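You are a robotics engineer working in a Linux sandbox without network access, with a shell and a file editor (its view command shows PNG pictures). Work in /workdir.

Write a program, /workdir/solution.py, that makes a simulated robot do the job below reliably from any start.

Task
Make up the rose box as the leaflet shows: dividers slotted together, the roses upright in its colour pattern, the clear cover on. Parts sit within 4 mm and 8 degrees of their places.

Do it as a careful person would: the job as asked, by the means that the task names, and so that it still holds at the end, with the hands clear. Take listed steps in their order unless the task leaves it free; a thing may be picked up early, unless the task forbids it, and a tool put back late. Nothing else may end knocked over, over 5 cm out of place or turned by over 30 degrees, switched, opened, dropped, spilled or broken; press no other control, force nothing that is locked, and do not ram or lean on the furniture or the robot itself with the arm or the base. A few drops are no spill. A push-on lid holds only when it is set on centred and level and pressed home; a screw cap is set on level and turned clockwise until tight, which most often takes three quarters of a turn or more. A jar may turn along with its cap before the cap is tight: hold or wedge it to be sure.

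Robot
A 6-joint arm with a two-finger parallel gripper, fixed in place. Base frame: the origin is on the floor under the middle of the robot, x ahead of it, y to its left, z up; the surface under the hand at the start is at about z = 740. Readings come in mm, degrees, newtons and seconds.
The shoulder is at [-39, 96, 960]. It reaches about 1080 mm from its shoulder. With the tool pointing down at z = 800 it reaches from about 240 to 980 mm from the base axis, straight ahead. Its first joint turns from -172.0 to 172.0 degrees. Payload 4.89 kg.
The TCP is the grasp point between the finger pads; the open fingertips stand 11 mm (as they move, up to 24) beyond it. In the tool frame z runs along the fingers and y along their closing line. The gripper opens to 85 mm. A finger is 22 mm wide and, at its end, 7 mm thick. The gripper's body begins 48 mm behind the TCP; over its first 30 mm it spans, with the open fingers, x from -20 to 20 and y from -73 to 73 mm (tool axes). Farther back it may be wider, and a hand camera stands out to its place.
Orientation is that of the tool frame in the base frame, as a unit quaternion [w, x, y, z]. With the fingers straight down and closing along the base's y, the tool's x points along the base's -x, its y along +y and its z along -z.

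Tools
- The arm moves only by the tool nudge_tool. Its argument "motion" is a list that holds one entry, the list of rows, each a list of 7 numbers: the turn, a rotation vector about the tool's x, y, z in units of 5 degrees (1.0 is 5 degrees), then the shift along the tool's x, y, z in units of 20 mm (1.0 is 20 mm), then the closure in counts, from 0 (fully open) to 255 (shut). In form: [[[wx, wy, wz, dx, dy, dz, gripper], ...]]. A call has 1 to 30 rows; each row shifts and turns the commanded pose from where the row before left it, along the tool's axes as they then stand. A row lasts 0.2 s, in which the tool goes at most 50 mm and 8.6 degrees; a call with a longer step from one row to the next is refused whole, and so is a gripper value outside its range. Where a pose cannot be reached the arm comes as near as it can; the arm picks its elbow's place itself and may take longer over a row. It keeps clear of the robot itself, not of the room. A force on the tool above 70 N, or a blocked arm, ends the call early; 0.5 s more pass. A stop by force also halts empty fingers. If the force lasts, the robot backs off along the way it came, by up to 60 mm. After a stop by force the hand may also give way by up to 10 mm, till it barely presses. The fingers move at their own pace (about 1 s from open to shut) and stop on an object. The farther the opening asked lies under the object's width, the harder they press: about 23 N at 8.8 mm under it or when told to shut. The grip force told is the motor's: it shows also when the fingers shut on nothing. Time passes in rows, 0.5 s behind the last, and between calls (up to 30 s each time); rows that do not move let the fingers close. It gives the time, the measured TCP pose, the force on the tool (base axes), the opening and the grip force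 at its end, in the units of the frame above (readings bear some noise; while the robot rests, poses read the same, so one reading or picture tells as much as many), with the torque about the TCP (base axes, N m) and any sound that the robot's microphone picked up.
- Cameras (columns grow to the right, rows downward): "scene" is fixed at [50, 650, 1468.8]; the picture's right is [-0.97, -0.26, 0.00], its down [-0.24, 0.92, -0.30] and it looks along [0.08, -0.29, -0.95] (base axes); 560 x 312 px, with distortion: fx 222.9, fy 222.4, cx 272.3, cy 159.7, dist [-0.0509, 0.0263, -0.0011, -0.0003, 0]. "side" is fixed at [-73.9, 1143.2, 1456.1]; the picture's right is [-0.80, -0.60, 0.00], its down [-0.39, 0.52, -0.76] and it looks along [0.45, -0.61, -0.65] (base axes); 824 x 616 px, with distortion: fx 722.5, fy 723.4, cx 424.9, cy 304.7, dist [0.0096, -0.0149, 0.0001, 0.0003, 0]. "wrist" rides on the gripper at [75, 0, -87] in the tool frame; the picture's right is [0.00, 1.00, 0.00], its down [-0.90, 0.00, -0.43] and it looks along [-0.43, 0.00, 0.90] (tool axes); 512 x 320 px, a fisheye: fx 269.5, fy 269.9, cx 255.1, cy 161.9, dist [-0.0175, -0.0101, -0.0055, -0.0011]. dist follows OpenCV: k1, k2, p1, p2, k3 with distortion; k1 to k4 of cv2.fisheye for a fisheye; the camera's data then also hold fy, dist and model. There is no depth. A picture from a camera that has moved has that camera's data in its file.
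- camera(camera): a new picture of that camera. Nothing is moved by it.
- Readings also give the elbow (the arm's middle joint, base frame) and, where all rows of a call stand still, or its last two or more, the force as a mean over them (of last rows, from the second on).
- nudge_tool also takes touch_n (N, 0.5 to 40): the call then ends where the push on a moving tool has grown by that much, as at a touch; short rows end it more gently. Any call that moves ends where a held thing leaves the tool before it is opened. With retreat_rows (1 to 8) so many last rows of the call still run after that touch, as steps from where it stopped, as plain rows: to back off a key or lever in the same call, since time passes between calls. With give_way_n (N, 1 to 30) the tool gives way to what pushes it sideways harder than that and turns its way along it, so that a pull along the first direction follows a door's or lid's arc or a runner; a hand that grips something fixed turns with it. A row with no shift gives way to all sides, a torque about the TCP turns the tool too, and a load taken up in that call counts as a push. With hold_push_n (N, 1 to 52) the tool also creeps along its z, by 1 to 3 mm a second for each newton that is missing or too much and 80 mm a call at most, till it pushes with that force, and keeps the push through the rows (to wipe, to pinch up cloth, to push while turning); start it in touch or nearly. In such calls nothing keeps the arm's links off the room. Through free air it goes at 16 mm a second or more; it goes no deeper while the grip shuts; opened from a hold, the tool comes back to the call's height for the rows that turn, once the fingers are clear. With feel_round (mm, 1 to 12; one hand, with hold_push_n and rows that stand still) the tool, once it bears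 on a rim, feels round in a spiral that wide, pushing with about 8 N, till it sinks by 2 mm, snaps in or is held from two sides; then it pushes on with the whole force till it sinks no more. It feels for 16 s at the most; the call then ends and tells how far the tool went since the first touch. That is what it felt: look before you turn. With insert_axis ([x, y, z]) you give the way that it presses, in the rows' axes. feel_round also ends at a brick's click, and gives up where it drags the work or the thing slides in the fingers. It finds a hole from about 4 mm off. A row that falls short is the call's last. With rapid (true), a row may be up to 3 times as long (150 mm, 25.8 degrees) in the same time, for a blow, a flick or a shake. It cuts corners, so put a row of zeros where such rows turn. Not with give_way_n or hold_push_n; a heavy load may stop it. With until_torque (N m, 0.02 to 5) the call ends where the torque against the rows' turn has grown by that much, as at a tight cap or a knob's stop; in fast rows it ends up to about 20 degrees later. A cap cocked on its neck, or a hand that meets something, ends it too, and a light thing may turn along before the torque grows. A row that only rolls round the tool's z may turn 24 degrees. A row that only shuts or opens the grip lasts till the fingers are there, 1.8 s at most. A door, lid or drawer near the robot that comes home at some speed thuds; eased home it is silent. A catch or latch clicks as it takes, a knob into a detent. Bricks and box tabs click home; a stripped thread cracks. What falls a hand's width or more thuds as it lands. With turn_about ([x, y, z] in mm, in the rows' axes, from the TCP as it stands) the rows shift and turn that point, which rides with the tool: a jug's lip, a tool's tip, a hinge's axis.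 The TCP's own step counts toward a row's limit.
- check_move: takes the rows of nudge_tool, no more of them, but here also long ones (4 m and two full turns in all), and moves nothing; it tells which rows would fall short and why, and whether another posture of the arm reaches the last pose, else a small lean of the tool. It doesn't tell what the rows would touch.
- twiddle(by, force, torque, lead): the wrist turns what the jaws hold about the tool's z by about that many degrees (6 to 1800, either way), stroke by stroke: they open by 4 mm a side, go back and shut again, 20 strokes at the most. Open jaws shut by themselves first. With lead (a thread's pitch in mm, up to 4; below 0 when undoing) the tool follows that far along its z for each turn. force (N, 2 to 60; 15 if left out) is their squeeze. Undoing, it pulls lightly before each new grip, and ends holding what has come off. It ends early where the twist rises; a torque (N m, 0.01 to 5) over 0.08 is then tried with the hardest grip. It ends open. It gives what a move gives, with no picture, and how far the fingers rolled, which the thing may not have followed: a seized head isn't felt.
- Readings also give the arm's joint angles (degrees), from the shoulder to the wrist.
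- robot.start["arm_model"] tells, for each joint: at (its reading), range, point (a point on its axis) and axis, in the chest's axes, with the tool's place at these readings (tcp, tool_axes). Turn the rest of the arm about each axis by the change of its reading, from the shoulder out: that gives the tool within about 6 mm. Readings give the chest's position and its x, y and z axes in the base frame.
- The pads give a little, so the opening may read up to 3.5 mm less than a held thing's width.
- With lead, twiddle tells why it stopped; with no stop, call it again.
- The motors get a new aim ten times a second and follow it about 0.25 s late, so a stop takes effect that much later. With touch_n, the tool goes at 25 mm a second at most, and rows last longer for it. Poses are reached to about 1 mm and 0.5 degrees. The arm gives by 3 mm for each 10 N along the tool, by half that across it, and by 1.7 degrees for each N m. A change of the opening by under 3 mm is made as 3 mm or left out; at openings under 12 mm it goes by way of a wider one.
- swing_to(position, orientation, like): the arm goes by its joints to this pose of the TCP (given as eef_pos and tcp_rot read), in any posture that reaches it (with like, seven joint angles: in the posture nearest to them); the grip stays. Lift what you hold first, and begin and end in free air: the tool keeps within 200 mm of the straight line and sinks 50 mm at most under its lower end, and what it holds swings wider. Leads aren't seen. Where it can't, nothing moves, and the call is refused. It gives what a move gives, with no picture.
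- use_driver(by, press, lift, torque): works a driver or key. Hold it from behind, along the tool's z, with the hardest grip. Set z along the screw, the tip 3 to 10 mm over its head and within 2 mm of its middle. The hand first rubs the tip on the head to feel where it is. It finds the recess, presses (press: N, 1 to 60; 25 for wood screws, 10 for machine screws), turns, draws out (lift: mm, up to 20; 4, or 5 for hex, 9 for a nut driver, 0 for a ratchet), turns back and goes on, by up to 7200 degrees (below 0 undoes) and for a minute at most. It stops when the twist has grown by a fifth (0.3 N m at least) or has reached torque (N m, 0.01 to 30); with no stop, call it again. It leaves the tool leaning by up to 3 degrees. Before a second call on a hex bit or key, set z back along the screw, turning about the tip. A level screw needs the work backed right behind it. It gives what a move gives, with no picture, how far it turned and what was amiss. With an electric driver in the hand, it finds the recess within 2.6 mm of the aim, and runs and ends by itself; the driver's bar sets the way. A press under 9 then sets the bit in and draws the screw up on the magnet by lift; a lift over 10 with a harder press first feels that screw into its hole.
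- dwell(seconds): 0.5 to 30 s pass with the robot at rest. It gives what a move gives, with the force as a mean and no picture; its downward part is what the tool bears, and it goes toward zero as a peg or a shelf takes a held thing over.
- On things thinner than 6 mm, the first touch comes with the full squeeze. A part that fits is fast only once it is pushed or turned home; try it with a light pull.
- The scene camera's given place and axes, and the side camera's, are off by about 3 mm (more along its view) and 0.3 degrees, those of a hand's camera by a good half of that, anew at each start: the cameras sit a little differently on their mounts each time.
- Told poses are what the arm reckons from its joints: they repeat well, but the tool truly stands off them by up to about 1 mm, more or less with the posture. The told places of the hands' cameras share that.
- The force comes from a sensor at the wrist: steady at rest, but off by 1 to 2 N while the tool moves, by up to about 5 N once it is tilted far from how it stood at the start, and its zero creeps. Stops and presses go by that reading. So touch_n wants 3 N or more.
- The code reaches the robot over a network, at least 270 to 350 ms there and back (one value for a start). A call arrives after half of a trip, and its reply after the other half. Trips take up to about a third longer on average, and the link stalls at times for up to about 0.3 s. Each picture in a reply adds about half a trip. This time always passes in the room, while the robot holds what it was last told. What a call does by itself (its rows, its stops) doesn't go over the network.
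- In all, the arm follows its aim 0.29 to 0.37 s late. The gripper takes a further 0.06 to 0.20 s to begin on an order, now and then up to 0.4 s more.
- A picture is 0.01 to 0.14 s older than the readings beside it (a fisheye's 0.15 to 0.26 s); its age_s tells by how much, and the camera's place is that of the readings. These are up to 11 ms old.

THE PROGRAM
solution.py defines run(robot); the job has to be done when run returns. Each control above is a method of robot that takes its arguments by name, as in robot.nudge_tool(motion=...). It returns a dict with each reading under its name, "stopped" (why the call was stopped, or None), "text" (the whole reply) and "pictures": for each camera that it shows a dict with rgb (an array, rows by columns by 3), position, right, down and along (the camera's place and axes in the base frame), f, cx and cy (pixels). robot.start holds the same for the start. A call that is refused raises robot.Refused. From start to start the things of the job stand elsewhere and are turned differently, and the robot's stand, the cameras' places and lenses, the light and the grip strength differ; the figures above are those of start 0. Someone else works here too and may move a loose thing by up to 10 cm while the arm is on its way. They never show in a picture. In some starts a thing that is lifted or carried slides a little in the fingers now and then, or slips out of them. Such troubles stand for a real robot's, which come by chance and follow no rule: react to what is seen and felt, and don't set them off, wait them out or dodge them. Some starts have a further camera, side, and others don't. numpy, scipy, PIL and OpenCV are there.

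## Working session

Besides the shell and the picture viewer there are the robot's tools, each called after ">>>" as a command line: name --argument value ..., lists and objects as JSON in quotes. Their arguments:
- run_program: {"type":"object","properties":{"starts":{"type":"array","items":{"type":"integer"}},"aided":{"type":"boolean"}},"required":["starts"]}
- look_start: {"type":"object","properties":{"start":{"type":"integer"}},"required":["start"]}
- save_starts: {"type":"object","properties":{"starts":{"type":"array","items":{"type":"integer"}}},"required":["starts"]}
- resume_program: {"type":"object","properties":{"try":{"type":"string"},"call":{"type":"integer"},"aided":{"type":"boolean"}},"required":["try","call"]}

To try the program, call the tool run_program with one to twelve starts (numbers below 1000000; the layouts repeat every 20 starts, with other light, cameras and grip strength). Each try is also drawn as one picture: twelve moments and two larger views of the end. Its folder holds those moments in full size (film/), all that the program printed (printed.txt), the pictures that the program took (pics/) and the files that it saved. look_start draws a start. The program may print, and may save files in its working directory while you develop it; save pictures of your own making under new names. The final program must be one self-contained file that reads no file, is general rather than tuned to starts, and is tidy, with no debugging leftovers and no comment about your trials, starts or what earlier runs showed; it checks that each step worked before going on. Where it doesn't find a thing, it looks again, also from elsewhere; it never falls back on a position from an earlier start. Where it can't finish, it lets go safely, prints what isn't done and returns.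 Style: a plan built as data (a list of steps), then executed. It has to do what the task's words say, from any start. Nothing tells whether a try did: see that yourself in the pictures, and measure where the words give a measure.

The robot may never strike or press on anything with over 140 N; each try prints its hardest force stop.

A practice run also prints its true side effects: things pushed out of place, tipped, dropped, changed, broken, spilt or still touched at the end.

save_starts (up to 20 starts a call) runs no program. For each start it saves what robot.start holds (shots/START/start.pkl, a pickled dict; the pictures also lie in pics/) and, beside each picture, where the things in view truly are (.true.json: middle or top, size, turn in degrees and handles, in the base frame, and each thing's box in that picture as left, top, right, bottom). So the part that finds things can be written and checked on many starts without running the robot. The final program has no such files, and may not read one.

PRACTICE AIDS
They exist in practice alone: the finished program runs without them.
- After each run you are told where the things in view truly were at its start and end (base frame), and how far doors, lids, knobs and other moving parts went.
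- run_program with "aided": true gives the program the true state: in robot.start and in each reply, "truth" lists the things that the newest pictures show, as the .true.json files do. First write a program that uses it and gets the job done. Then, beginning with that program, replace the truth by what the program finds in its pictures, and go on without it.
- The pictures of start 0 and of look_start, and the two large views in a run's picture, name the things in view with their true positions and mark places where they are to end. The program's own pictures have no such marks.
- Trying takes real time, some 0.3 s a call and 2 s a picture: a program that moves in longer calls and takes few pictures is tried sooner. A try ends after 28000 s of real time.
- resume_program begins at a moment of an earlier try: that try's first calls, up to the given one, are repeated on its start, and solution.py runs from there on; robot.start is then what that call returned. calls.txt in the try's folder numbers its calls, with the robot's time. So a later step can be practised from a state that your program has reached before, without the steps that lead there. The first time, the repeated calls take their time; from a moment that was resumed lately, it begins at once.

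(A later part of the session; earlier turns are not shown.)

```bash
cd /workdir && ls && wc -l src/*.py && cat src/1_core.py
```

```text
__pycache__
build.sh
exp.sh
exp_head.py
fitlab.py
geo.py
grips.py
lab.py
mont.py
moves.py
pics
runs
shots
show.sh
solution.py
src
src_v12
start0
t1.py
t2.py
t20.py
t21.py
t22.py
t23.py
t24.py
t25.py
t26.py
t27.py
t28.py
t3.py
t4.py
t5.py
t6.py
t7.py
t8.py
t9.py
v
  474 src/1_core.py
  307 src/2_see.py
  652 src/3_job.py
   25 src/4_exp.py
   37 src/9_dev.py
 1495 total
"""Make up the rose gift box: slot the dividers in, set the roses, put the cover on.

Lengths are in mm, angles in degrees, forces in N, all in the base frame.
"""
from collections import namedtuple
from functools import cache, cached_property

import cv2
import numpy as np
from scipy.ndimage import gaussian_filter1d
from scipy.optimize import least_squares
from scipy.spatial.transform import Rotation

# Heights of the work place.
TABLE = 740.0
MAT = TABLE + 9
FLOOR = MAT + 5                 # the inside of the box
RIM = MAT + 43
TRAVEL = 900.0                  # the TCP clears everything here, also with a part in the hand
COVER_TRAVEL = 925.0            # the held cover clears the roses
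SURVEY = 960.0

# Sizes of the parts.
PITCH = 58.0                    # of the cells
RIM_HALF = (117.0, 88.0)        # middle lines of the box's walls
WALL = 2.0
LONG, SHORT = 231.0, 173.0
DIVIDER_HEIGHT, DIVIDER_THICKNESS = 34.0, 3.0
SLOT_DEPTH = {LONG: 28.0, SHORT: 17.0}      # of the guides in the box, and of the notches
HEAD_HEIGHT, HEAD_RADIUS = 40.0, 21.5
CUP_HEIGHT, CUP_RADII, LYING_TILT = 25.0, (15.5, 18.5), 81.0
COVER_HALF, COVER_HEIGHT = (121.5, 92.5), 66.0
RIBBON, KNOT, BOW = 12.0, 18.0, 74.0
LEDGE = MAT + 6                 # the cover stands on this

# The hand.
WIDEST = 85.0
NEAREST, SPARE = 235.0, 4.0     # the least distance from the first joint, the least reach to spare
CAMERA = np.array([75.0, 0.0, -87.0])
UP = np.array([0.0, 0.0, 1.0])


class Setback(Exception):
    """An attempt failed in a way that a new attempt may mend."""


# ---------------------------------------------------------------- geometry

def wrap(angle, period=360.0):
    return (angle + period / 2) % period - period / 2


def direction(angle):
    return np.array([np.cos(np.radians(angle)), np.sin(np.radians(angle)), 0.0])


def bearing(vector):
    return float(np.degrees(np.arctan2(vector[1], vector[0])))


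def turn(axis, angle):
    return Rotation.from_rotvec(np.radians(angle) * np.asarray(axis, float)).as_matrix()


def attitude(heading, lean=0.0):
    """Tool axes with the camera looking along `heading` and the fingers leaning that way."""
    return turn(UP, heading) @ turn([0, 1, 0], -lean) @ np.diag([-1.0, 1.0, -1.0])


def apart(a, b):
    return float(np.hypot(a[0] - b[0], a[1] - b[1]))


class Place(namedtuple("Place", "x y yaw")):
    """Where a thing stands on the table."""

    def at(self, along=0.0, across=0.0, z=0.0):
        return (np.array([self.x, self.y, z]) + along * direction(self.yaw)
                + across * direction(self.yaw + 90))

    def shifted(self, along=0.0, across=0.0, by=0.0):
        return Place(*self.at(along, across)[:2], self.yaw + by)

    def facing(self, heading):
        """The same place of a thing with two like ends, with its yaw nearest to `heading`."""
        return Place(self.x, self.y, heading + wrap(self.yaw - heading, 180))

    def local(self, points):
        offset = np.asarray(points, float)[..., :2] - [self.x, self.y]
        return offset @ np.array([direction(self.yaw)[:2], direction(self.yaw + 90)[:2]]).T


class Pose(namedtuple("Pose", "position axes")):
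    """A pose of the tool."""

    def moved(self, shift):
        return Pose(self.position + shift, self.axes)

    def at_height(self, z):
        return Pose(np.array([*self.position[:2], z]), self.axes)

    def turned(self, axis, angle, about):
        rotation = turn(axis, angle)
        return Pose(about + rotation @ (self.position - about), rotation @ self.axes)

    def towards(self, other, part):
        rotation = Rotation.from_matrix(self.axes.T @ other.axes).as_rotvec()
        return Pose(self.position + part * (other.position - self.position),
                    self.axes @ Rotation.from_rotvec(part * rotation).as_matrix())

    def carrying(self, start, goal):
        """The pose that takes a thing, held at place `start` in this pose, to place `goal`."""
        return self.turned(UP, goal.yaw - start.yaw, start.at()).moved(goal.at() - start.at())

    @property
    def heading(self):
        return bearing(self.axes[:, 1]) - 90


def place_in_hand(place, grasp, pose):
    """Where a part is that was picked up at `place` in the pose `grasp`."""
    spin = wrap(pose.heading - grasp.heading)
    point = pose.position + turn(UP, spin) @ (place.at() - grasp.position)
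    return Place(point[0], point[1], place.yaw + spin)


def camera_pose(point, heading, lean=0.0):
    """The pose with the camera straight above `point` and the TCP at its height."""
    axes = attitude(heading, lean)
    return Pose(point - (axes @ CAMERA) * [1, 1, 0], axes)


def tip_length(opening):
    """How far the fingertips stand beyond the TCP."""
    return np.sqrt(57.5 ** 2 - (opening / 2 - 5.7) ** 2) - 33.0


def hand_blocks(opening):
    """The hand as blocks in the tool frame, each given by its x, y and z ranges."""
    tip, half = tip_length(opening), opening / 2
    blocks = [((-20, 20), (-73, 73), (-95, -48)), ((-58, 40), (-40, 40), (-200, -80)),
              ((62, 88), (-14, 14), (-110, -81)), ((88, 99), (-14, 14), (-115, -95))]
    for side in (-1, 1):
        blocks += [((-11, 11), (side * half, side * (half + 8)), (tip - 38, tip)),
                   ((-14, 14), (side * half, side * (half + 17)), (tip - 46, tip - 32)),
                   ((-20, 20), (side * (half + 2), side * (half + 33)), (-60, tip - 42))]
    return blocks


def block_points(block, spacing):
    ranges = [np.linspace(a, b, int(np.ceil(abs(b - a) / spacing)) + 1) for a, b in block]
    return np.stack(np.meshgrid(*ranges), -1).reshape(-1, 3)


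class Obstacle(namedtuple("Obstacle", "place half radius top")):
    """An upright prism: a rectangle of the given half sizes, grown by `radius`."""

    def distance(self, points):
        outside = np.maximum(np.abs(self.place.local(points)) - self.half, 0)
        return np.maximum(np.linalg.norm(outside, axis=-1) - self.radius, points[..., 2] - self.top)


@cache
def hand_points(*openings):
    return np.concatenate([block_points(block, 8) for opening in openings for block in hand_blocks(opening)])


def clearances(pose, openings, obstacles):
    """The least distance from the hand, at any of the openings, to each obstacle."""
    points = pose.position + hand_points(*openings) @ pose.axes.T
    points = points[points[:, 2] < MAT + COVER_HEIGHT + 30]
    return np.array([obstacle.distance(points).min(initial=99.0) for obstacle in obstacles])


# ---------------------------------------------------------------- the arm

class Arm:
    """Moves the tool along straight lines and keeps track of the commanded pose."""

    def __init__(self, robot):
        self.robot = robot
        self.reading = robot.start
        self.aim = self.pose
        self.opening = WIDEST
        model = robot.start["arm_model"]
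        points, axes = np.array(model["point"]), np.array(model["axis"])
        lateral = axes[1]
        self.base = np.array(robot.start["chest position"]) + points[0]
        self.stretch = sum(np.linalg.norm(np.cross(points[b] - points[a], lateral))
                           for a, b in ((1, 3), (3, 4)))
        self.side_offset = (points[6] - points[0]) @ lateral
        self.wrist_length = abs((points[6] - points[4]) @ axes[5])
        self.hand_length = (np.array(model["tcp"]) - points[5]) @ axes[6]

    @property
    def pose(self):
        w, x, y, z = self.reading["tcp_rot"]
        return Pose(np.array(self.reading["eef_pos"], float), Rotation.from_quat([x, y, z, w]).as_matrix())

    @property
    def force(self):
        return np.array(self.reading["contact_force"], float)

    @property
    def width(self):
        return self.reading["gripper_width"]

    @property
    def grip(self):
        return self.reading["finger_force"]

    def outward(self, point):
        return bearing(np.asarray(point)[:2] - self.base[:2])

    def posture(self, pose):
        """The reach that is to spare at a pose, and the angle of the last joint there."""
        along = pose.axes[:, 2]
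        wrist = pose.position - self.hand_length * along - self.base
        radius = max(np.hypot(*wrist[:2]), self.side_offset)
        lateral = direction(bearing(wrist) - np.degrees(np.arcsin(self.side_offset / radius)) + 90)
        link = np.cross(along, lateral)
        link /= np.linalg.norm(link)
        spare = self.stretch - np.linalg.norm(np.cross(wrist - self.wrist_length * link, lateral))
        return spare, np.degrees(np.arctan2(link @ pose.axes[:, 1], -link @ pose.axes[:, 0]))

    def reaches(self, *poses):
        for pose in poses:
            spare, roll = self.posture(pose)
            if spare < SPARE or abs(roll) > 155 or apart(pose.position, self.base) < NEAREST:
                return False
        return True

    def easier(self, point, yaw):
        """Of the two headings along a line, the one that points away from the robot."""
        outward = self.outward(point)
        return outward + wrap(yaw - outward, 180)

    def within_reach(self, pose):
        """The pose, drawn in or pushed out just so far that the arm can take it."""
        outward = direction(self.outward(pose.position))
        pose = pose.moved(outward * max(0.0, NEAREST - apart(pose.position, self.base)))
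        while self.posture(pose)[0] < SPARE:
            pose = pose.moved(-2 * outward)
        return pose

    def _send(self, rows, **limits):
        motion = [[*map(float, step), round(255 * (1 - opening / WIDEST))] for *step, opening in rows]
        try:
            self.reading = self.robot.nudge_tool(motion=[motion], **limits)
        except self.robot.Refused as refusal:
            raise Setback(str(refusal)) from refusal
        return self.reading["stopped"]

    def _path(self, start, goal, stride):
        """Poses on the straight way to the goal, turning the way that the last joint allows."""
        spin = wrap(goal.heading - start.heading)
        if abs(self.posture(start)[1] - spin - self.posture(goal)[1]) > 180:
            spin -= 360 * np.sign(spin)
        tilt = Rotation.from_matrix(start.axes.T @ turn(UP, -spin) @ goal.axes).as_rotvec()
        shift = goal.position - start.position
        angle = abs(spin) + np.degrees(np.linalg.norm(tilt))
        count = int(np.ceil(max(np.linalg.norm(shift) / stride, angle / 8, 1)))
        between = [Pose(start.position + shift * part,
                        turn(UP, spin * part) @ start.axes @ Rotation.from_rotvec(tilt * part).as_matrix())
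                   for part in np.arange(1, count) / count]
        return [*map(self.within_reach, between), goal]

    def _follow(self, poses, touch):
        rows = [[*np.degrees(Rotation.from_matrix(a.axes.T @ b.axes).as_rotvec()) / 5,
                 *a.axes.T @ (b.position - a.position) / 20, self.opening] for a, b in zip([self.aim, *poses], poses)]
        stopped = self._send(rows, **({"touch_n": touch} if touch else {}))
        self.aim = self.pose if stopped else poses[-1]
        if stopped and not (touch and "as much as was asked" in stopped):
            raise Setback(stopped)
        return bool(stopped)

    def move(self, goal, stride=36.0, touch=None, via=()):
        """Go to a pose in straight lines. With `touch`, stop at that force and tell whether it was met."""
        for corners in (via, ()):
            poses = []
            for start, end in zip([self.aim, *corners], [*corners, goal]):
                poses += poses[-1:] + self._path(start, end, stride)
            if any(self._follow(poses[first:first + 30], touch) for first in range(0, len(poses), 30)):
                return True
            miss = np.linalg.norm(self.pose.position - goal.position)
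            if miss < 3 and np.linalg.norm(self.force) < 3.5:
                self.aim = self.aim.towards(self.pose, 0.45)
            if miss < 3 or touch:
                return False
            self.aim = self.pose
            if miss > 30:
                break
        raise Setback("the arm doesn't get to its pose")

    def rise(self, z, stride=36.0):
        if self.aim.position[2] < z - 1:
            self.move(self.within_reach(self.aim.at_height(z)), stride)

    def travel(self, goal, z=TRAVEL, stride=36.0):
        """Go to a pose by way of a height at which nothing is in the way."""
        self.move(goal, stride, via=[self.within_reach(pose.at_height(z))
                                     for pose in (self.aim, goal) if pose.position[2] < z - 1])

    def set_opening(self, *openings):
        """Drive the fingers to these openings, one after the other."""
        self.opening = float(openings[-1])
        self._send([[0, 0, 0, 0, 0, 0, float(opening)] for opening in openings])


# ---------------------------------------------------------------- pictures

class View:
    """A picture with its camera. `mount` corrects the camera's shift and turn in its own axes."""

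    def __init__(self, picture, mount=np.zeros(6), pose=None, opening=WIDEST, tint=1.0):
        self.pose, self.opening = pose, opening
        self.rgb = np.float32(np.asarray(picture["rgb"]) / tint)
        u, _, vt = np.linalg.svd(np.array([picture[k] for k in ("right", "down", "along")], float))
        self.told = np.array(picture["position"], float), u @ vt
        self.focal = np.array([picture["f"], picture.get("fy", picture["f"])])
        self.centre = np.array([picture["cx"], picture["cy"]])
        self.fisheye = picture.get("model") == "fisheye"
        self.dist = np.array(picture.get("dist", np.zeros(5)), float)
        self.remount(mount)

    def remount(self, mount):
        position, axes = self.told
        self.position = position + mount[:3] @ axes
        self.axes = Rotation.from_rotvec(np.radians(mount[3:])).as_matrix() @ axes

    def project(self, points):
        """Pixels of points; those behind or far beside the camera come to lie off the picture."""
        q = (np.asarray(points, float) - self.position) @ self.axes.T
        radius = np.hypot(q[..., 0], q[..., 1]) + 1e-9
        angle = np.arctan2(radius, q[..., 2])
        seen = angle < 1.12
        angle, k = np.minimum(angle, 1.12), self.dist
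        if self.fisheye:
            bent = angle * np.polyval([*k[::-1], 1], angle ** 2)
            flat = q[..., :2] * (bent / radius)[..., None]
        else:
            x, y = np.moveaxis(q[..., :2] * (np.tan(angle) / radius)[..., None], -1, 0)
            r2 = x * x + y * y
            gain = np.polyval([k[4], k[1], k[0], 1], r2)
            flat = np.stack([x * gain + 2 * k[2] * x * y + k[3] * (r2 + 2 * x * x),
                             y * gain + k[2] * (r2 + 2 * y * y) + 2 * k[3] * x * y], -1)
        return np.where(seen[..., None], flat * self.focal + self.centre, -1000.0)

    def sights(self, pixels):
        """Unit rays of a fisheye's pixels, in the camera's axes."""
        flat = (np.asarray(pixels, float) - self.centre) / self.focal
        bent = np.linalg.norm(flat, axis=-1) + 1e-9
        angle = bent
        for _ in range(8):
            angle = bent / np.polyval([*self.dist[::-1], 1], angle ** 2)
        return np.concatenate([flat * (np.sin(angle) / bent)[..., None], np.cos(angle)[..., None]], -1)

    def on_level(self, pixels, z):
        rays = self.sights(pixels) @ self.axes
        return self.position + rays * ((z - self.position[2]) / rays[..., 2])[..., None]

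    def sample(self, image, points):
        return sample(image, self.project(points))

    @cached_property
    def clear(self):
        """1 where the picture shows the room, 0 where the hand may hide it."""
        mask = np.ones(self.rgb.shape[:2], np.float32)
        if self.pose is not None:
            for block in hand_blocks(self.opening)[4:]:
                pixels = self.project(self.pose.position + block_points(block, 20) @ self.pose.axes.T)
                hull = cv2.convexHull(pixels[pixels[:, 0] > -999].astype(np.int32))
                cv2.fillConvexPoly(mask, hull, 0)
        return cv2.erode(mask, np.ones((7, 7)))


def sample(image, pixels):
    """The image's values at any array of pixels; zero off the picture."""
    pixels = np.asarray(pixels, np.float32)
    flat = pixels.reshape(-1, 2)
    rows = np.pad(flat, ((0, -len(flat) % 512), (0, 0))).reshape(-1, 512, 2)
    values = cv2.remap(np.asarray(image, np.float32), rows[..., 0], rows[..., 1], cv2.INTER_LINEAR)
    return values.reshape(-1, *image.shape[2:])[:len(flat)].reshape(pixels.shape[:-1] + image.shape[2:])


def blurred(image, sigma):
    return cv2.GaussianBlur(np.asarray(image, np.float32), (0, 0), sigma)


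class Grid:
    """A level square of sample points, for views from above."""

    def __init__(self, centre, half, cell):
        self.cell = cell
        steps = np.arange(-half, half + cell / 2, cell)
        self.xy = np.stack(np.meshgrid(centre[0] + steps, centre[1] + steps), -1)

    def at(self, z):
        return np.dstack([self.xy, np.full(self.xy.shape[:2], z)])

    def stencil(self, half, yaw):
        """Coordinates along and across `yaw` on a small square of cells."""
        steps = np.arange(-int(half / self.cell), int(half / self.cell) + 1) * self.cell
        return np.moveaxis(Place(0, 0, yaw).local(np.stack(np.meshgrid(steps, steps), -1)), -1, 0)

    def best_match(self, image, half, shape, yaws):
        """The place where the mean of an image under `shape(along, across)` is greatest."""
        best = (-np.inf, None)
        for yaw in yaws:
            kernel = shape(*self.stencil(half, yaw)).astype(np.float32)
            score = cv2.filter2D(image, -1, kernel / kernel[kernel > 0].sum(), borderType=cv2.BORDER_CONSTANT)
            best = max(best, (float(score.max()), Place(*self.xy.reshape(-1, 2)[score.argmax()], yaw)),
                       key=lambda match: match[0])
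        return best


def trace_band(view, image, start, end, width, leeway):
    """Pixels on the middle line of a bright, level band that runs about from start to end."""
    length = np.linalg.norm(end - start)
    along = (end - start) / length
    points = start + np.linspace(0, length, max(2, int(length / 4)))[:, None] * along
    pixels = view.project(points)
    tangents, sides = view.project(points + along) - pixels, view.project(points + np.cross(UP, along)) - pixels
    found = []
    for pixel, tangent, side in zip(pixels, tangents, sides):
        if not 0 < np.linalg.norm(tangent) < 20:
            continue
        tangent = tangent / np.linalg.norm(tangent)
        normal = np.array([-tangent[1], tangent[0]])
        scale = min(abs(side @ normal), 20)
        half, reach = max(width * scale / 2, 1.1), max(leeway * scale, 1.5)
        offsets = np.arange(-(reach + half + 2), reach + half + 2, 0.25)
        patch = pixel + offsets[None, :, None] * normal + np.arange(-2, 3)[:, None, None] * tangent
        inside = ((patch > 0) & (patch < np.array(image.shape[::-1]) - 1)).all((0, 2))
        profile = sample(image, patch).mean(0)
        slope = gaussian_filter1d(profile, 2.4, order=1) * 4 * (gaussian_filter1d(inside * 1.0, 2.4) > 0.99)
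        middles = np.arange(-reach, reach, 0.05)
        rising, falling = np.interp(middles - half, offsets, slope), -np.interp(middles + half, offsets, slope)
        strength = np.sqrt(np.maximum(rising, 0) * np.maximum(falling, 0))
        best = strength.argmax()
        if 0 < best < len(middles) - 1 and strength[best] > 0.03 * (np.interp(middles[best], offsets, profile) + 20):
            found.append(pixel + middles[best] * normal)
    return np.reshape(found, (-1, 2))


def fit_bands(views, images, lines, guess, width, leeways, spread, before=None):
    """Fit the parameters of `lines(parameters)` to the bands that the views show.

    `spread` tells how far each parameter may stray from the guess, and `before` is called
    with the parameters ahead of each use of the views. Gives the parameters and the number
    of points that bear out each line.
    """
    guess = parameters = np.array(guess, float)

    def misses(values):
        if before:
            before(values)
        segments, errors = lines(values), []
        for view, index, sights in traces:
            normal = np.cross(segments[index][0] - view.position, segments[index][1] - view.position)
            errors.append(view.focal[0] * sights @ view.axes @ normal / np.linalg.norm(normal))
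        return errors

    for leeway in leeways:
        traces = [(view, index, view.sights(trace_band(view, image, *segment, width, leeway)))
                  for view, image in zip(views, images) for index, segment in enumerate(lines(parameters))]
        for scale in (leeway, 0.4):
            parameters = least_squares(lambda values: np.concatenate([*misses(values), 0.4 * (values - guess) / spread]),
                                       parameters, loss="cauchy", f_scale=scale).x
        errors = misses(parameters)
    support = np.zeros(len(lines(parameters)), int)
    for (_, index, _), error in zip(traces, errors):
        support[index] += np.sum(np.abs(error) < max(1.0, width / 5))
    return parameters, support
```

```bash
cd /workdir && cat src/2_see.py
```

```text
# ---------------------------------------------------------------- colours

def channels(view, sigma=0.8):
    return np.moveaxis(blurred(view.rgb, sigma) + 4, -1, 0)


def is_blue(view):
    r, g, b = channels(view)
    return (b > 1.4 * r) & (b > 1.1 * g) & (b > 30)


def is_mat(view):
    r, g, b = channels(view, 1.2)
    return (g > 1.22 * r) & (g > 1.04 * b) & (b > 0.6 * g)


def is_cream(view):
    r, g, b = channels(view)
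    mat = is_mat(view)
    return (r > 1.05 * b) & (r > g) & (r < 1.3 * g) & (b > 0.62 * g) & (g > 1.45 * np.median(g[mat] if mat.any() else g))


def is_grey(view):
    r, g, b = channels(view, 1.2)
    return (np.abs(r / g - 0.97) < 0.11) & (np.abs(b / g - 1.02) < 0.09) & (g > 35)


def is_cup(view):
    r, g, b = channels(view)
    return (g > 1.4 * r) & (g > 2 * b)


def is_petal(view, colour):
    """White petals, or else red and pink ones alike."""
    r, g, b = channels(view)
    if colour == "white":
        return (r > 1.07 * b + 2) & (r > 0.98 * g) & (r < 1.3 * g + 3) & (b > 0.58 * g) & (g > 25)
    return (r > 1.5 * g) & (r > 1.15 * b) & (b > 0.9 * g - 3) & (r > 18)


def is_ground(view):
    return is_mat(view) | is_grey(view) | is_blue(view)


def is_yellow(view):
    r, g, b = channels(view)
    return (g > 1.75 * b) & (r > g) & (r < 1.5 * g) & (g > 60)


def measure_tint(views):
    """The colour cast of the hand's camera, from the grey table top."""
    grey = np.median(np.concatenate([view.rgb[is_grey(view)] for view in views]), 0)
    return grey / grey.mean()


def yellowness(view):
    r, g, b = np.moveaxis(view.rgb, -1, 0)
    return np.maximum(np.minimum(r, 1.25 * g) - b - 10, 0)


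# ---------------------------------------------------------------- the box

def rim_lines(box):
    a, b = RIM_HALF
    return ([(box.at(6 - a, s * b, RIM), box.at(a - 6, s * b, RIM)) for s in (-1, 1)]
            + [(box.at(s * a, 6 - b, RIM), box.at(s * a, b - 6, RIM)) for s in (-1, 1)])


def spot_box(views, centre):
    """Roughly where blue patches of the box's size lie within green, the likeliest first."""
    grid, found = Grid(centre, 1100, 6), []
    for view in views:
        points = grid.at((MAT + RIM) / 2)
        blue = cv2.morphologyEx(np.uint8(view.sample(is_blue(view), points) > 0.5), cv2.MORPH_OPEN, np.ones((3, 3)))
        green = view.sample(is_mat(view), points)
        count, labels, stats, _ = cv2.connectedComponentsWithStats(blue)
        for label in range(1, count):
            share = stats[label, cv2.CC_STAT_AREA] * grid.cell ** 2 / (4 * RIM_HALF[0] * RIM_HALF[1])
            if 0.2 < share < 2.5:
                patch = np.uint8(labels == label)
                ring = cv2.dilate(patch, np.ones((13, 13))) > patch
                found.append((green[ring].mean() * min(share, 1), grid.xy[patch > 0].mean(0)))
    return [point for score, point in sorted(found, key=lambda entry: -entry[0]) if score > 0.04]


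def search_box(view, centre):
    """The box's place from its bright rim, anywhere near a point."""
    grid = Grid(centre, 300, 2.0)
    light = view.rgb.mean(2)
    ridge = cv2.morphologyEx(blurred(light, 0.6), cv2.MORPH_TOPHAT, np.ones((5, 5))) / (light + 20)
    ridge = np.minimum(ridge, 0.15) * is_blue(view)
    ridge = blurred(view.sample(ridge, grid.at(RIM)), 1.2)

    def outline(along, across):
        return np.abs(np.maximum(np.abs(along) - RIM_HALF[0], np.abs(across) - RIM_HALF[1])) < 1.5

    return grid.best_match(ridge, 150, outline, np.arange(0, 180, 2.0))[1]


def fit_box(view, guess, walls=3):
    """The box's place near a guess, or None where the view doesn't show so many walls there."""
    values, support = fit_bands([view], [view.rgb.mean(2)], lambda v: rim_lines(Place(*v)), guess, WALL,
                                (5, 2, 1.2), [20, 20, 10])
    if min(support[:2].max(), support[2:].max()) >= 4 * walls and np.sum(support >= 8) >= walls:
        return Place(*values)
    return None


def fit_mount(views, guess):
    """The box's place together with the error of the hand's camera on its mount, or None."""
    def remount(values):
        for view in views:
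            view.remount(values[3:])

    values, support = fit_bands(views, [view.rgb.mean(2) for view in views], lambda v: rim_lines(Place(*v[:3])),
                                [*guess, *np.zeros(6)], WALL, (6, 2.5, 1.2), [30, 30, 10, 2, 2, 2, 0.1, 0.1, 0.1], remount)
    return (Place(*values[:3]), values[3:]) if np.sort(support)[1] >= 12 * len(views) else None


# ---------------------------------------------------------------- the dividers

Blob = namedtuple("Blob", "place length width")


def spot_dividers(view):
    """Long, cream patches on the mat: single upright dividers, or several that hide each other."""
    grid, found = Grid(view.position, 400, 1.0), []
    points = grid.at(MAT + DIVIDER_HEIGHT)
    along, across = grid.stencil(6, view.pose.heading)
    cream = np.uint8(view.sample(is_cream(view) * view.clear, points) > 0.5)
    cream = cv2.morphologyEx(cream, cv2.MORPH_CLOSE, np.uint8((np.abs(across) < 0.75) & (np.abs(along) < 6.1)))
    green = view.sample(is_mat(view), points)
    count, labels, stats, _ = cv2.connectedComponentsWithStats(cream)
    for label in np.flatnonzero(stats[1:, cv2.CC_STAT_AREA] > 200) + 1:
        patch = np.uint8(labels == label)
        (x, y), sizes, yaw = cv2.minAreaRect(np.float32(grid.xy[patch > 0]))
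        ring = cv2.dilate(patch, np.ones((61, 61))) > patch
        if 90 < max(sizes) < LONG + 40 and min(sizes) < 160 and green[ring].mean() > 0.08:
            found.append(Blob(Place(x, y, yaw if sizes[0] > sizes[1] else yaw + 90), max(sizes), min(sizes)))
    return found


def fit_top_edge(view, guess, top, reach, leeway):
    """The line of a divider's top edge over the stretch `reach`; its place along it is kept."""
    def lines(values):
        place = guess.shifted(0, *values)
        return [(place.at(reach[0], 0, top), place.at(reach[1], 0, top))]

    values, support = fit_bands([view], [view.rgb[..., 0]], lines, [0, 0], DIVIDER_THICKNESS, (leeway, 1.5), [20, 10])
    return guess.shifted(0, *values) if support[0] >= 0.5 * (reach[1] - reach[0]) / 4 else None


def edge_profile(view, place, top, steps):
    """The brightness along a divider's top edge, as a share of the usual."""
    points = place.at(0, 0, top) + steps[:, None, None] * direction(place.yaw) \
        + np.array([-0.5, 0, 0.5])[:, None] * direction(place.yaw + 90)
    seen = view.sample(np.ones(view.rgb.shape[:2]), points).min(1) > 0.99
    profile = view.sample(view.rgb[..., 0], points).mean(1)
    return profile / max(np.percentile(profile, 80), 1), seen


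def fit_near_end(view, place, length, top, leeway):
    """The divider's place from the end that points against its yaw, or None."""
    steps = np.arange(-leeway - 4, leeway + 12, 0.1) - length / 2
    profile, seen = edge_profile(view, place, top, steps)
    slope = gaussian_filter1d(profile, 5, order=1) * 10 * (gaussian_filter1d(seen * 1.0, 5) > 0.99)
    strong = np.flatnonzero(slope > max(0.7 * slope.max(), 0.08))
    if not len(strong):
        return None
    last = strong[strong > strong[-1] - 15]
    return place.shifted(steps[last[slope[last].argmax()]] + length / 2)


# ---------------------------------------------------------------- the roses

Rose = namedtuple("Rose", "colour head axis")


def across_sight(view, point):
    """Two unit vectors that span the plane across the line of sight to a point."""
    sight = (point - view.position) / np.linalg.norm(point - view.position)
    first = np.cross(sight, view.axes[1])
    return np.array([first, np.cross(sight, first)]) / np.linalg.norm(first)


def fit_head(view, colour, point):
    """The middle of the head seen about `point`, at the height of that point, or None."""
    petals, height = blurred(is_petal(view, colour), 0.7), point[2]
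    angles, radii = np.radians(np.arange(0, 360, 6)), np.arange(0, 34, 0.25)
    spokes = np.stack([np.cos(angles), np.sin(angles)], -1)
    for _ in range(4):
        plane = across_sight(view, point)
        points = point + radii[None, :, None] * (spokes @ plane)[:, None]
        inside = gaussian_filter1d(view.sample(petals, points), 4, axis=1) > 0.5
        ends = np.cumsum(np.where(inside, 1.0, -2.0), 1).argmax(1)
        seen = view.sample(view.clear, points)[np.arange(len(ends)), np.minimum(ends + 6, len(radii) - 1)] > 0.9
        edge = (spokes * radii[ends, None])[seen & (ends > 8) & (ends < len(radii) - 6)]
        if len(edge) < 30:
            return None
        fit = least_squares(lambda v: np.linalg.norm(edge - v[:2], axis=1) - v[2], [0, 0, HEAD_RADIUS],
                            loss="cauchy", f_scale=1.5)
        sight = point + fit.x[:2] @ plane - view.position
        point = view.position + sight * (height - view.position[2]) / sight[2]
    return point if np.sum(np.abs(fit.fun) < 3) >= 36 and 14 < fit.x[2] < 29 else None


def fit_in_cell(view, colour, middle):
    """The middle of the head of the rose that stands in the cell about `middle`, or None."""
    grid = Grid(middle, 34, 0.5)
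    petals = view.sample(is_petal(view, colour), grid.at(middle[2] + 3))
    disc = np.float32(np.hypot(*grid.stencil(HEAD_RADIUS, 0)) < HEAD_RADIUS)
    share = cv2.filter2D(petals, -1, disc / disc.sum(), borderType=cv2.BORDER_CONSTANT)
    return np.array([*grid.xy[share > share.max() - 0.004].mean(0), middle[2]]) if share.max() > 0.94 else None


def spot_roses(view):
    """The roses that a view shows steeply from above, taken to stand upright on the mat."""
    grid, found = Grid(view.position, 260, 2.0), []
    points = grid.at(MAT + HEAD_HEIGHT)
    steep = np.linalg.norm(grid.xy - view.position[:2], axis=-1) < view.position[2] - MAT - HEAD_HEIGHT
    radius = np.hypot(*grid.stencil(34, 0))

    def mean(image, inner, outer):
        kernel = np.float32((radius >= inner) & (radius <= outer))
        return cv2.filter2D(view.sample(image, points), -1, kernel / kernel.sum())

    framed = mean(is_ground(view) | is_cup(view), 24, 33) > 0.25 * mean(view.clear, 24, 33)
    red, green, blue = (mean(view.rgb[..., index], 0, 11) for index in range(3))
    pale = green + blue > 0.22 * red
    for colour in ("white", "red"):
        petals = is_petal(view, colour) * view.clear
        merit = mean(petals, 0, 21) - mean(petals, 25, 31)
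        peaks = (merit == cv2.dilate(merit, np.uint8(radius < 25))) & (merit > 0.25) & (mean(petals, 0, 9) > 0.85)
        for peak in zip(*np.nonzero(peaks & steep & framed)):
            head = fit_head(view, colour, points[peak])
            if head is not None and all(apart(head, other.head) > 15 for other in found):
                found.append(Rose("pink" if colour == "red" and pale[peak] else colour, head, UP))
    return found


def cross_sights(views, points):
    """The point nearest to the lines of sight to the given points, and how far it misses them."""
    sights = [(point - view.position) / np.linalg.norm(point - view.position) for view, point in zip(views, points)]
    normals = [np.eye(3) - np.outer(sight, sight) for sight in sights]
    point = np.linalg.solve(sum(normals), sum(normal @ view.position for normal, view in zip(normals, views)))
    return point, max(np.linalg.norm(normal @ (point - view.position)) for normal, view in zip(normals, views))


def fit_axis(views, head):
    """The way from a rose's foot to its head, from where its green cup shows."""
    steps = np.arange(-50, 51.0)
    flat = np.stack(np.meshgrid(steps, steps), -1)
    beside_head = np.linalg.norm(flat, axis=-1) > HEAD_RADIUS + 1
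    ring = np.array([direction(angle) for angle in range(0, 360, 30)])
    cup = np.concatenate([ring * radius + (z - HEAD_HEIGHT) * UP for radius, z in zip(CUP_RADII, (0, CUP_HEIGHT))])
    planes = [across_sight(view, head) for view in views]
    votes = [view.sample((1.0 * is_cup(view) - is_ground(view)) * view.clear, head + flat @ plane) * beside_head
             for view, plane in zip(views, planes)]

    def merit(rotation):
        total = 0.0
        for view, plane, vote in zip(views, planes, votes):
            sight, points = head - view.position, head + cup @ rotation.T - view.position
            outline = (points * (sight @ sight / (points @ sight))[:, None]) @ plane.T
            mask = np.zeros(vote.shape, np.uint8)
            cv2.fillConvexPoly(mask, cv2.convexHull(np.int32(np.round(outline + 50))), 1)
            total += vote[mask > 0].sum()
        return total

    lying = head[2] < MAT + HEAD_RADIUS + 4
    tilts = [LYING_TILT] if lying else range(18, 100, 9)
    tilted = max((turn(direction(azimuth), tilt) for tilt in tilts for azimuth in range(0, 360, 5)), key=merit)
    return tilted @ UP if lying or merit(tilted) > max(merit(np.eye(3)), 0) + 150 else UP


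# ---------------------------------------------------------------- the cover

def ribbon_lines(cover, top):
    a, b = COVER_HALF
    return ([(cover.at(s * (BOW / 2 + 8), 0, top), cover.at(s * (a - 6), 0, top)) for s in (-1, 1)]
            + [(cover.at(0, s * (KNOT + 2), top), cover.at(0, s * (b - 6), top)) for s in (-1, 1)])


def search_cover(views, centre, half):
    """The cover's place from the cross of its ribbon, or None."""
    grid = Grid(centre, half, 3.0)
    points = grid.at(MAT + COVER_HEIGHT)
    yellow = np.max([view.sample(is_yellow(view) * view.clear, points) for view in views], 0)

    def cross(along, across):
        off_arms = [np.abs(side) + 99 * (np.abs(length) > limit)
                    for length, side, limit in ((along, across, COVER_HALF[0]), (across, along, COVER_HALF[1]))]
        off = np.minimum(*off_arms)
        bow = (np.abs(along) < BOW / 2) & (np.abs(across) < KNOT / 2 + 2)
        return np.where(bow | (off < RIBBON / 2), 1.0, -0.5 * ((off > 20) & (off < 30)))

    score, place = grid.best_match(yellow, 130, cross, np.arange(0, 180, 3.0))
    return place if score > 0.3 else None


def fit_cover(views, guess, top, leeway, spread):
    """The cover's place and the height of its top, which may stray by `spread`, or None."""
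    values, support = fit_bands(views, [yellowness(view) for view in views], lambda v: ribbon_lines(Place(*v[:3]), v[3]),
                                [*guess, top], RIBBON, (leeway, 3, 2), [30, 30, 10, spread])
    return (Place(*values[:3]), values[3]) if support[:2].sum() >= 6 and support[2:].sum() >= 6 else None
```

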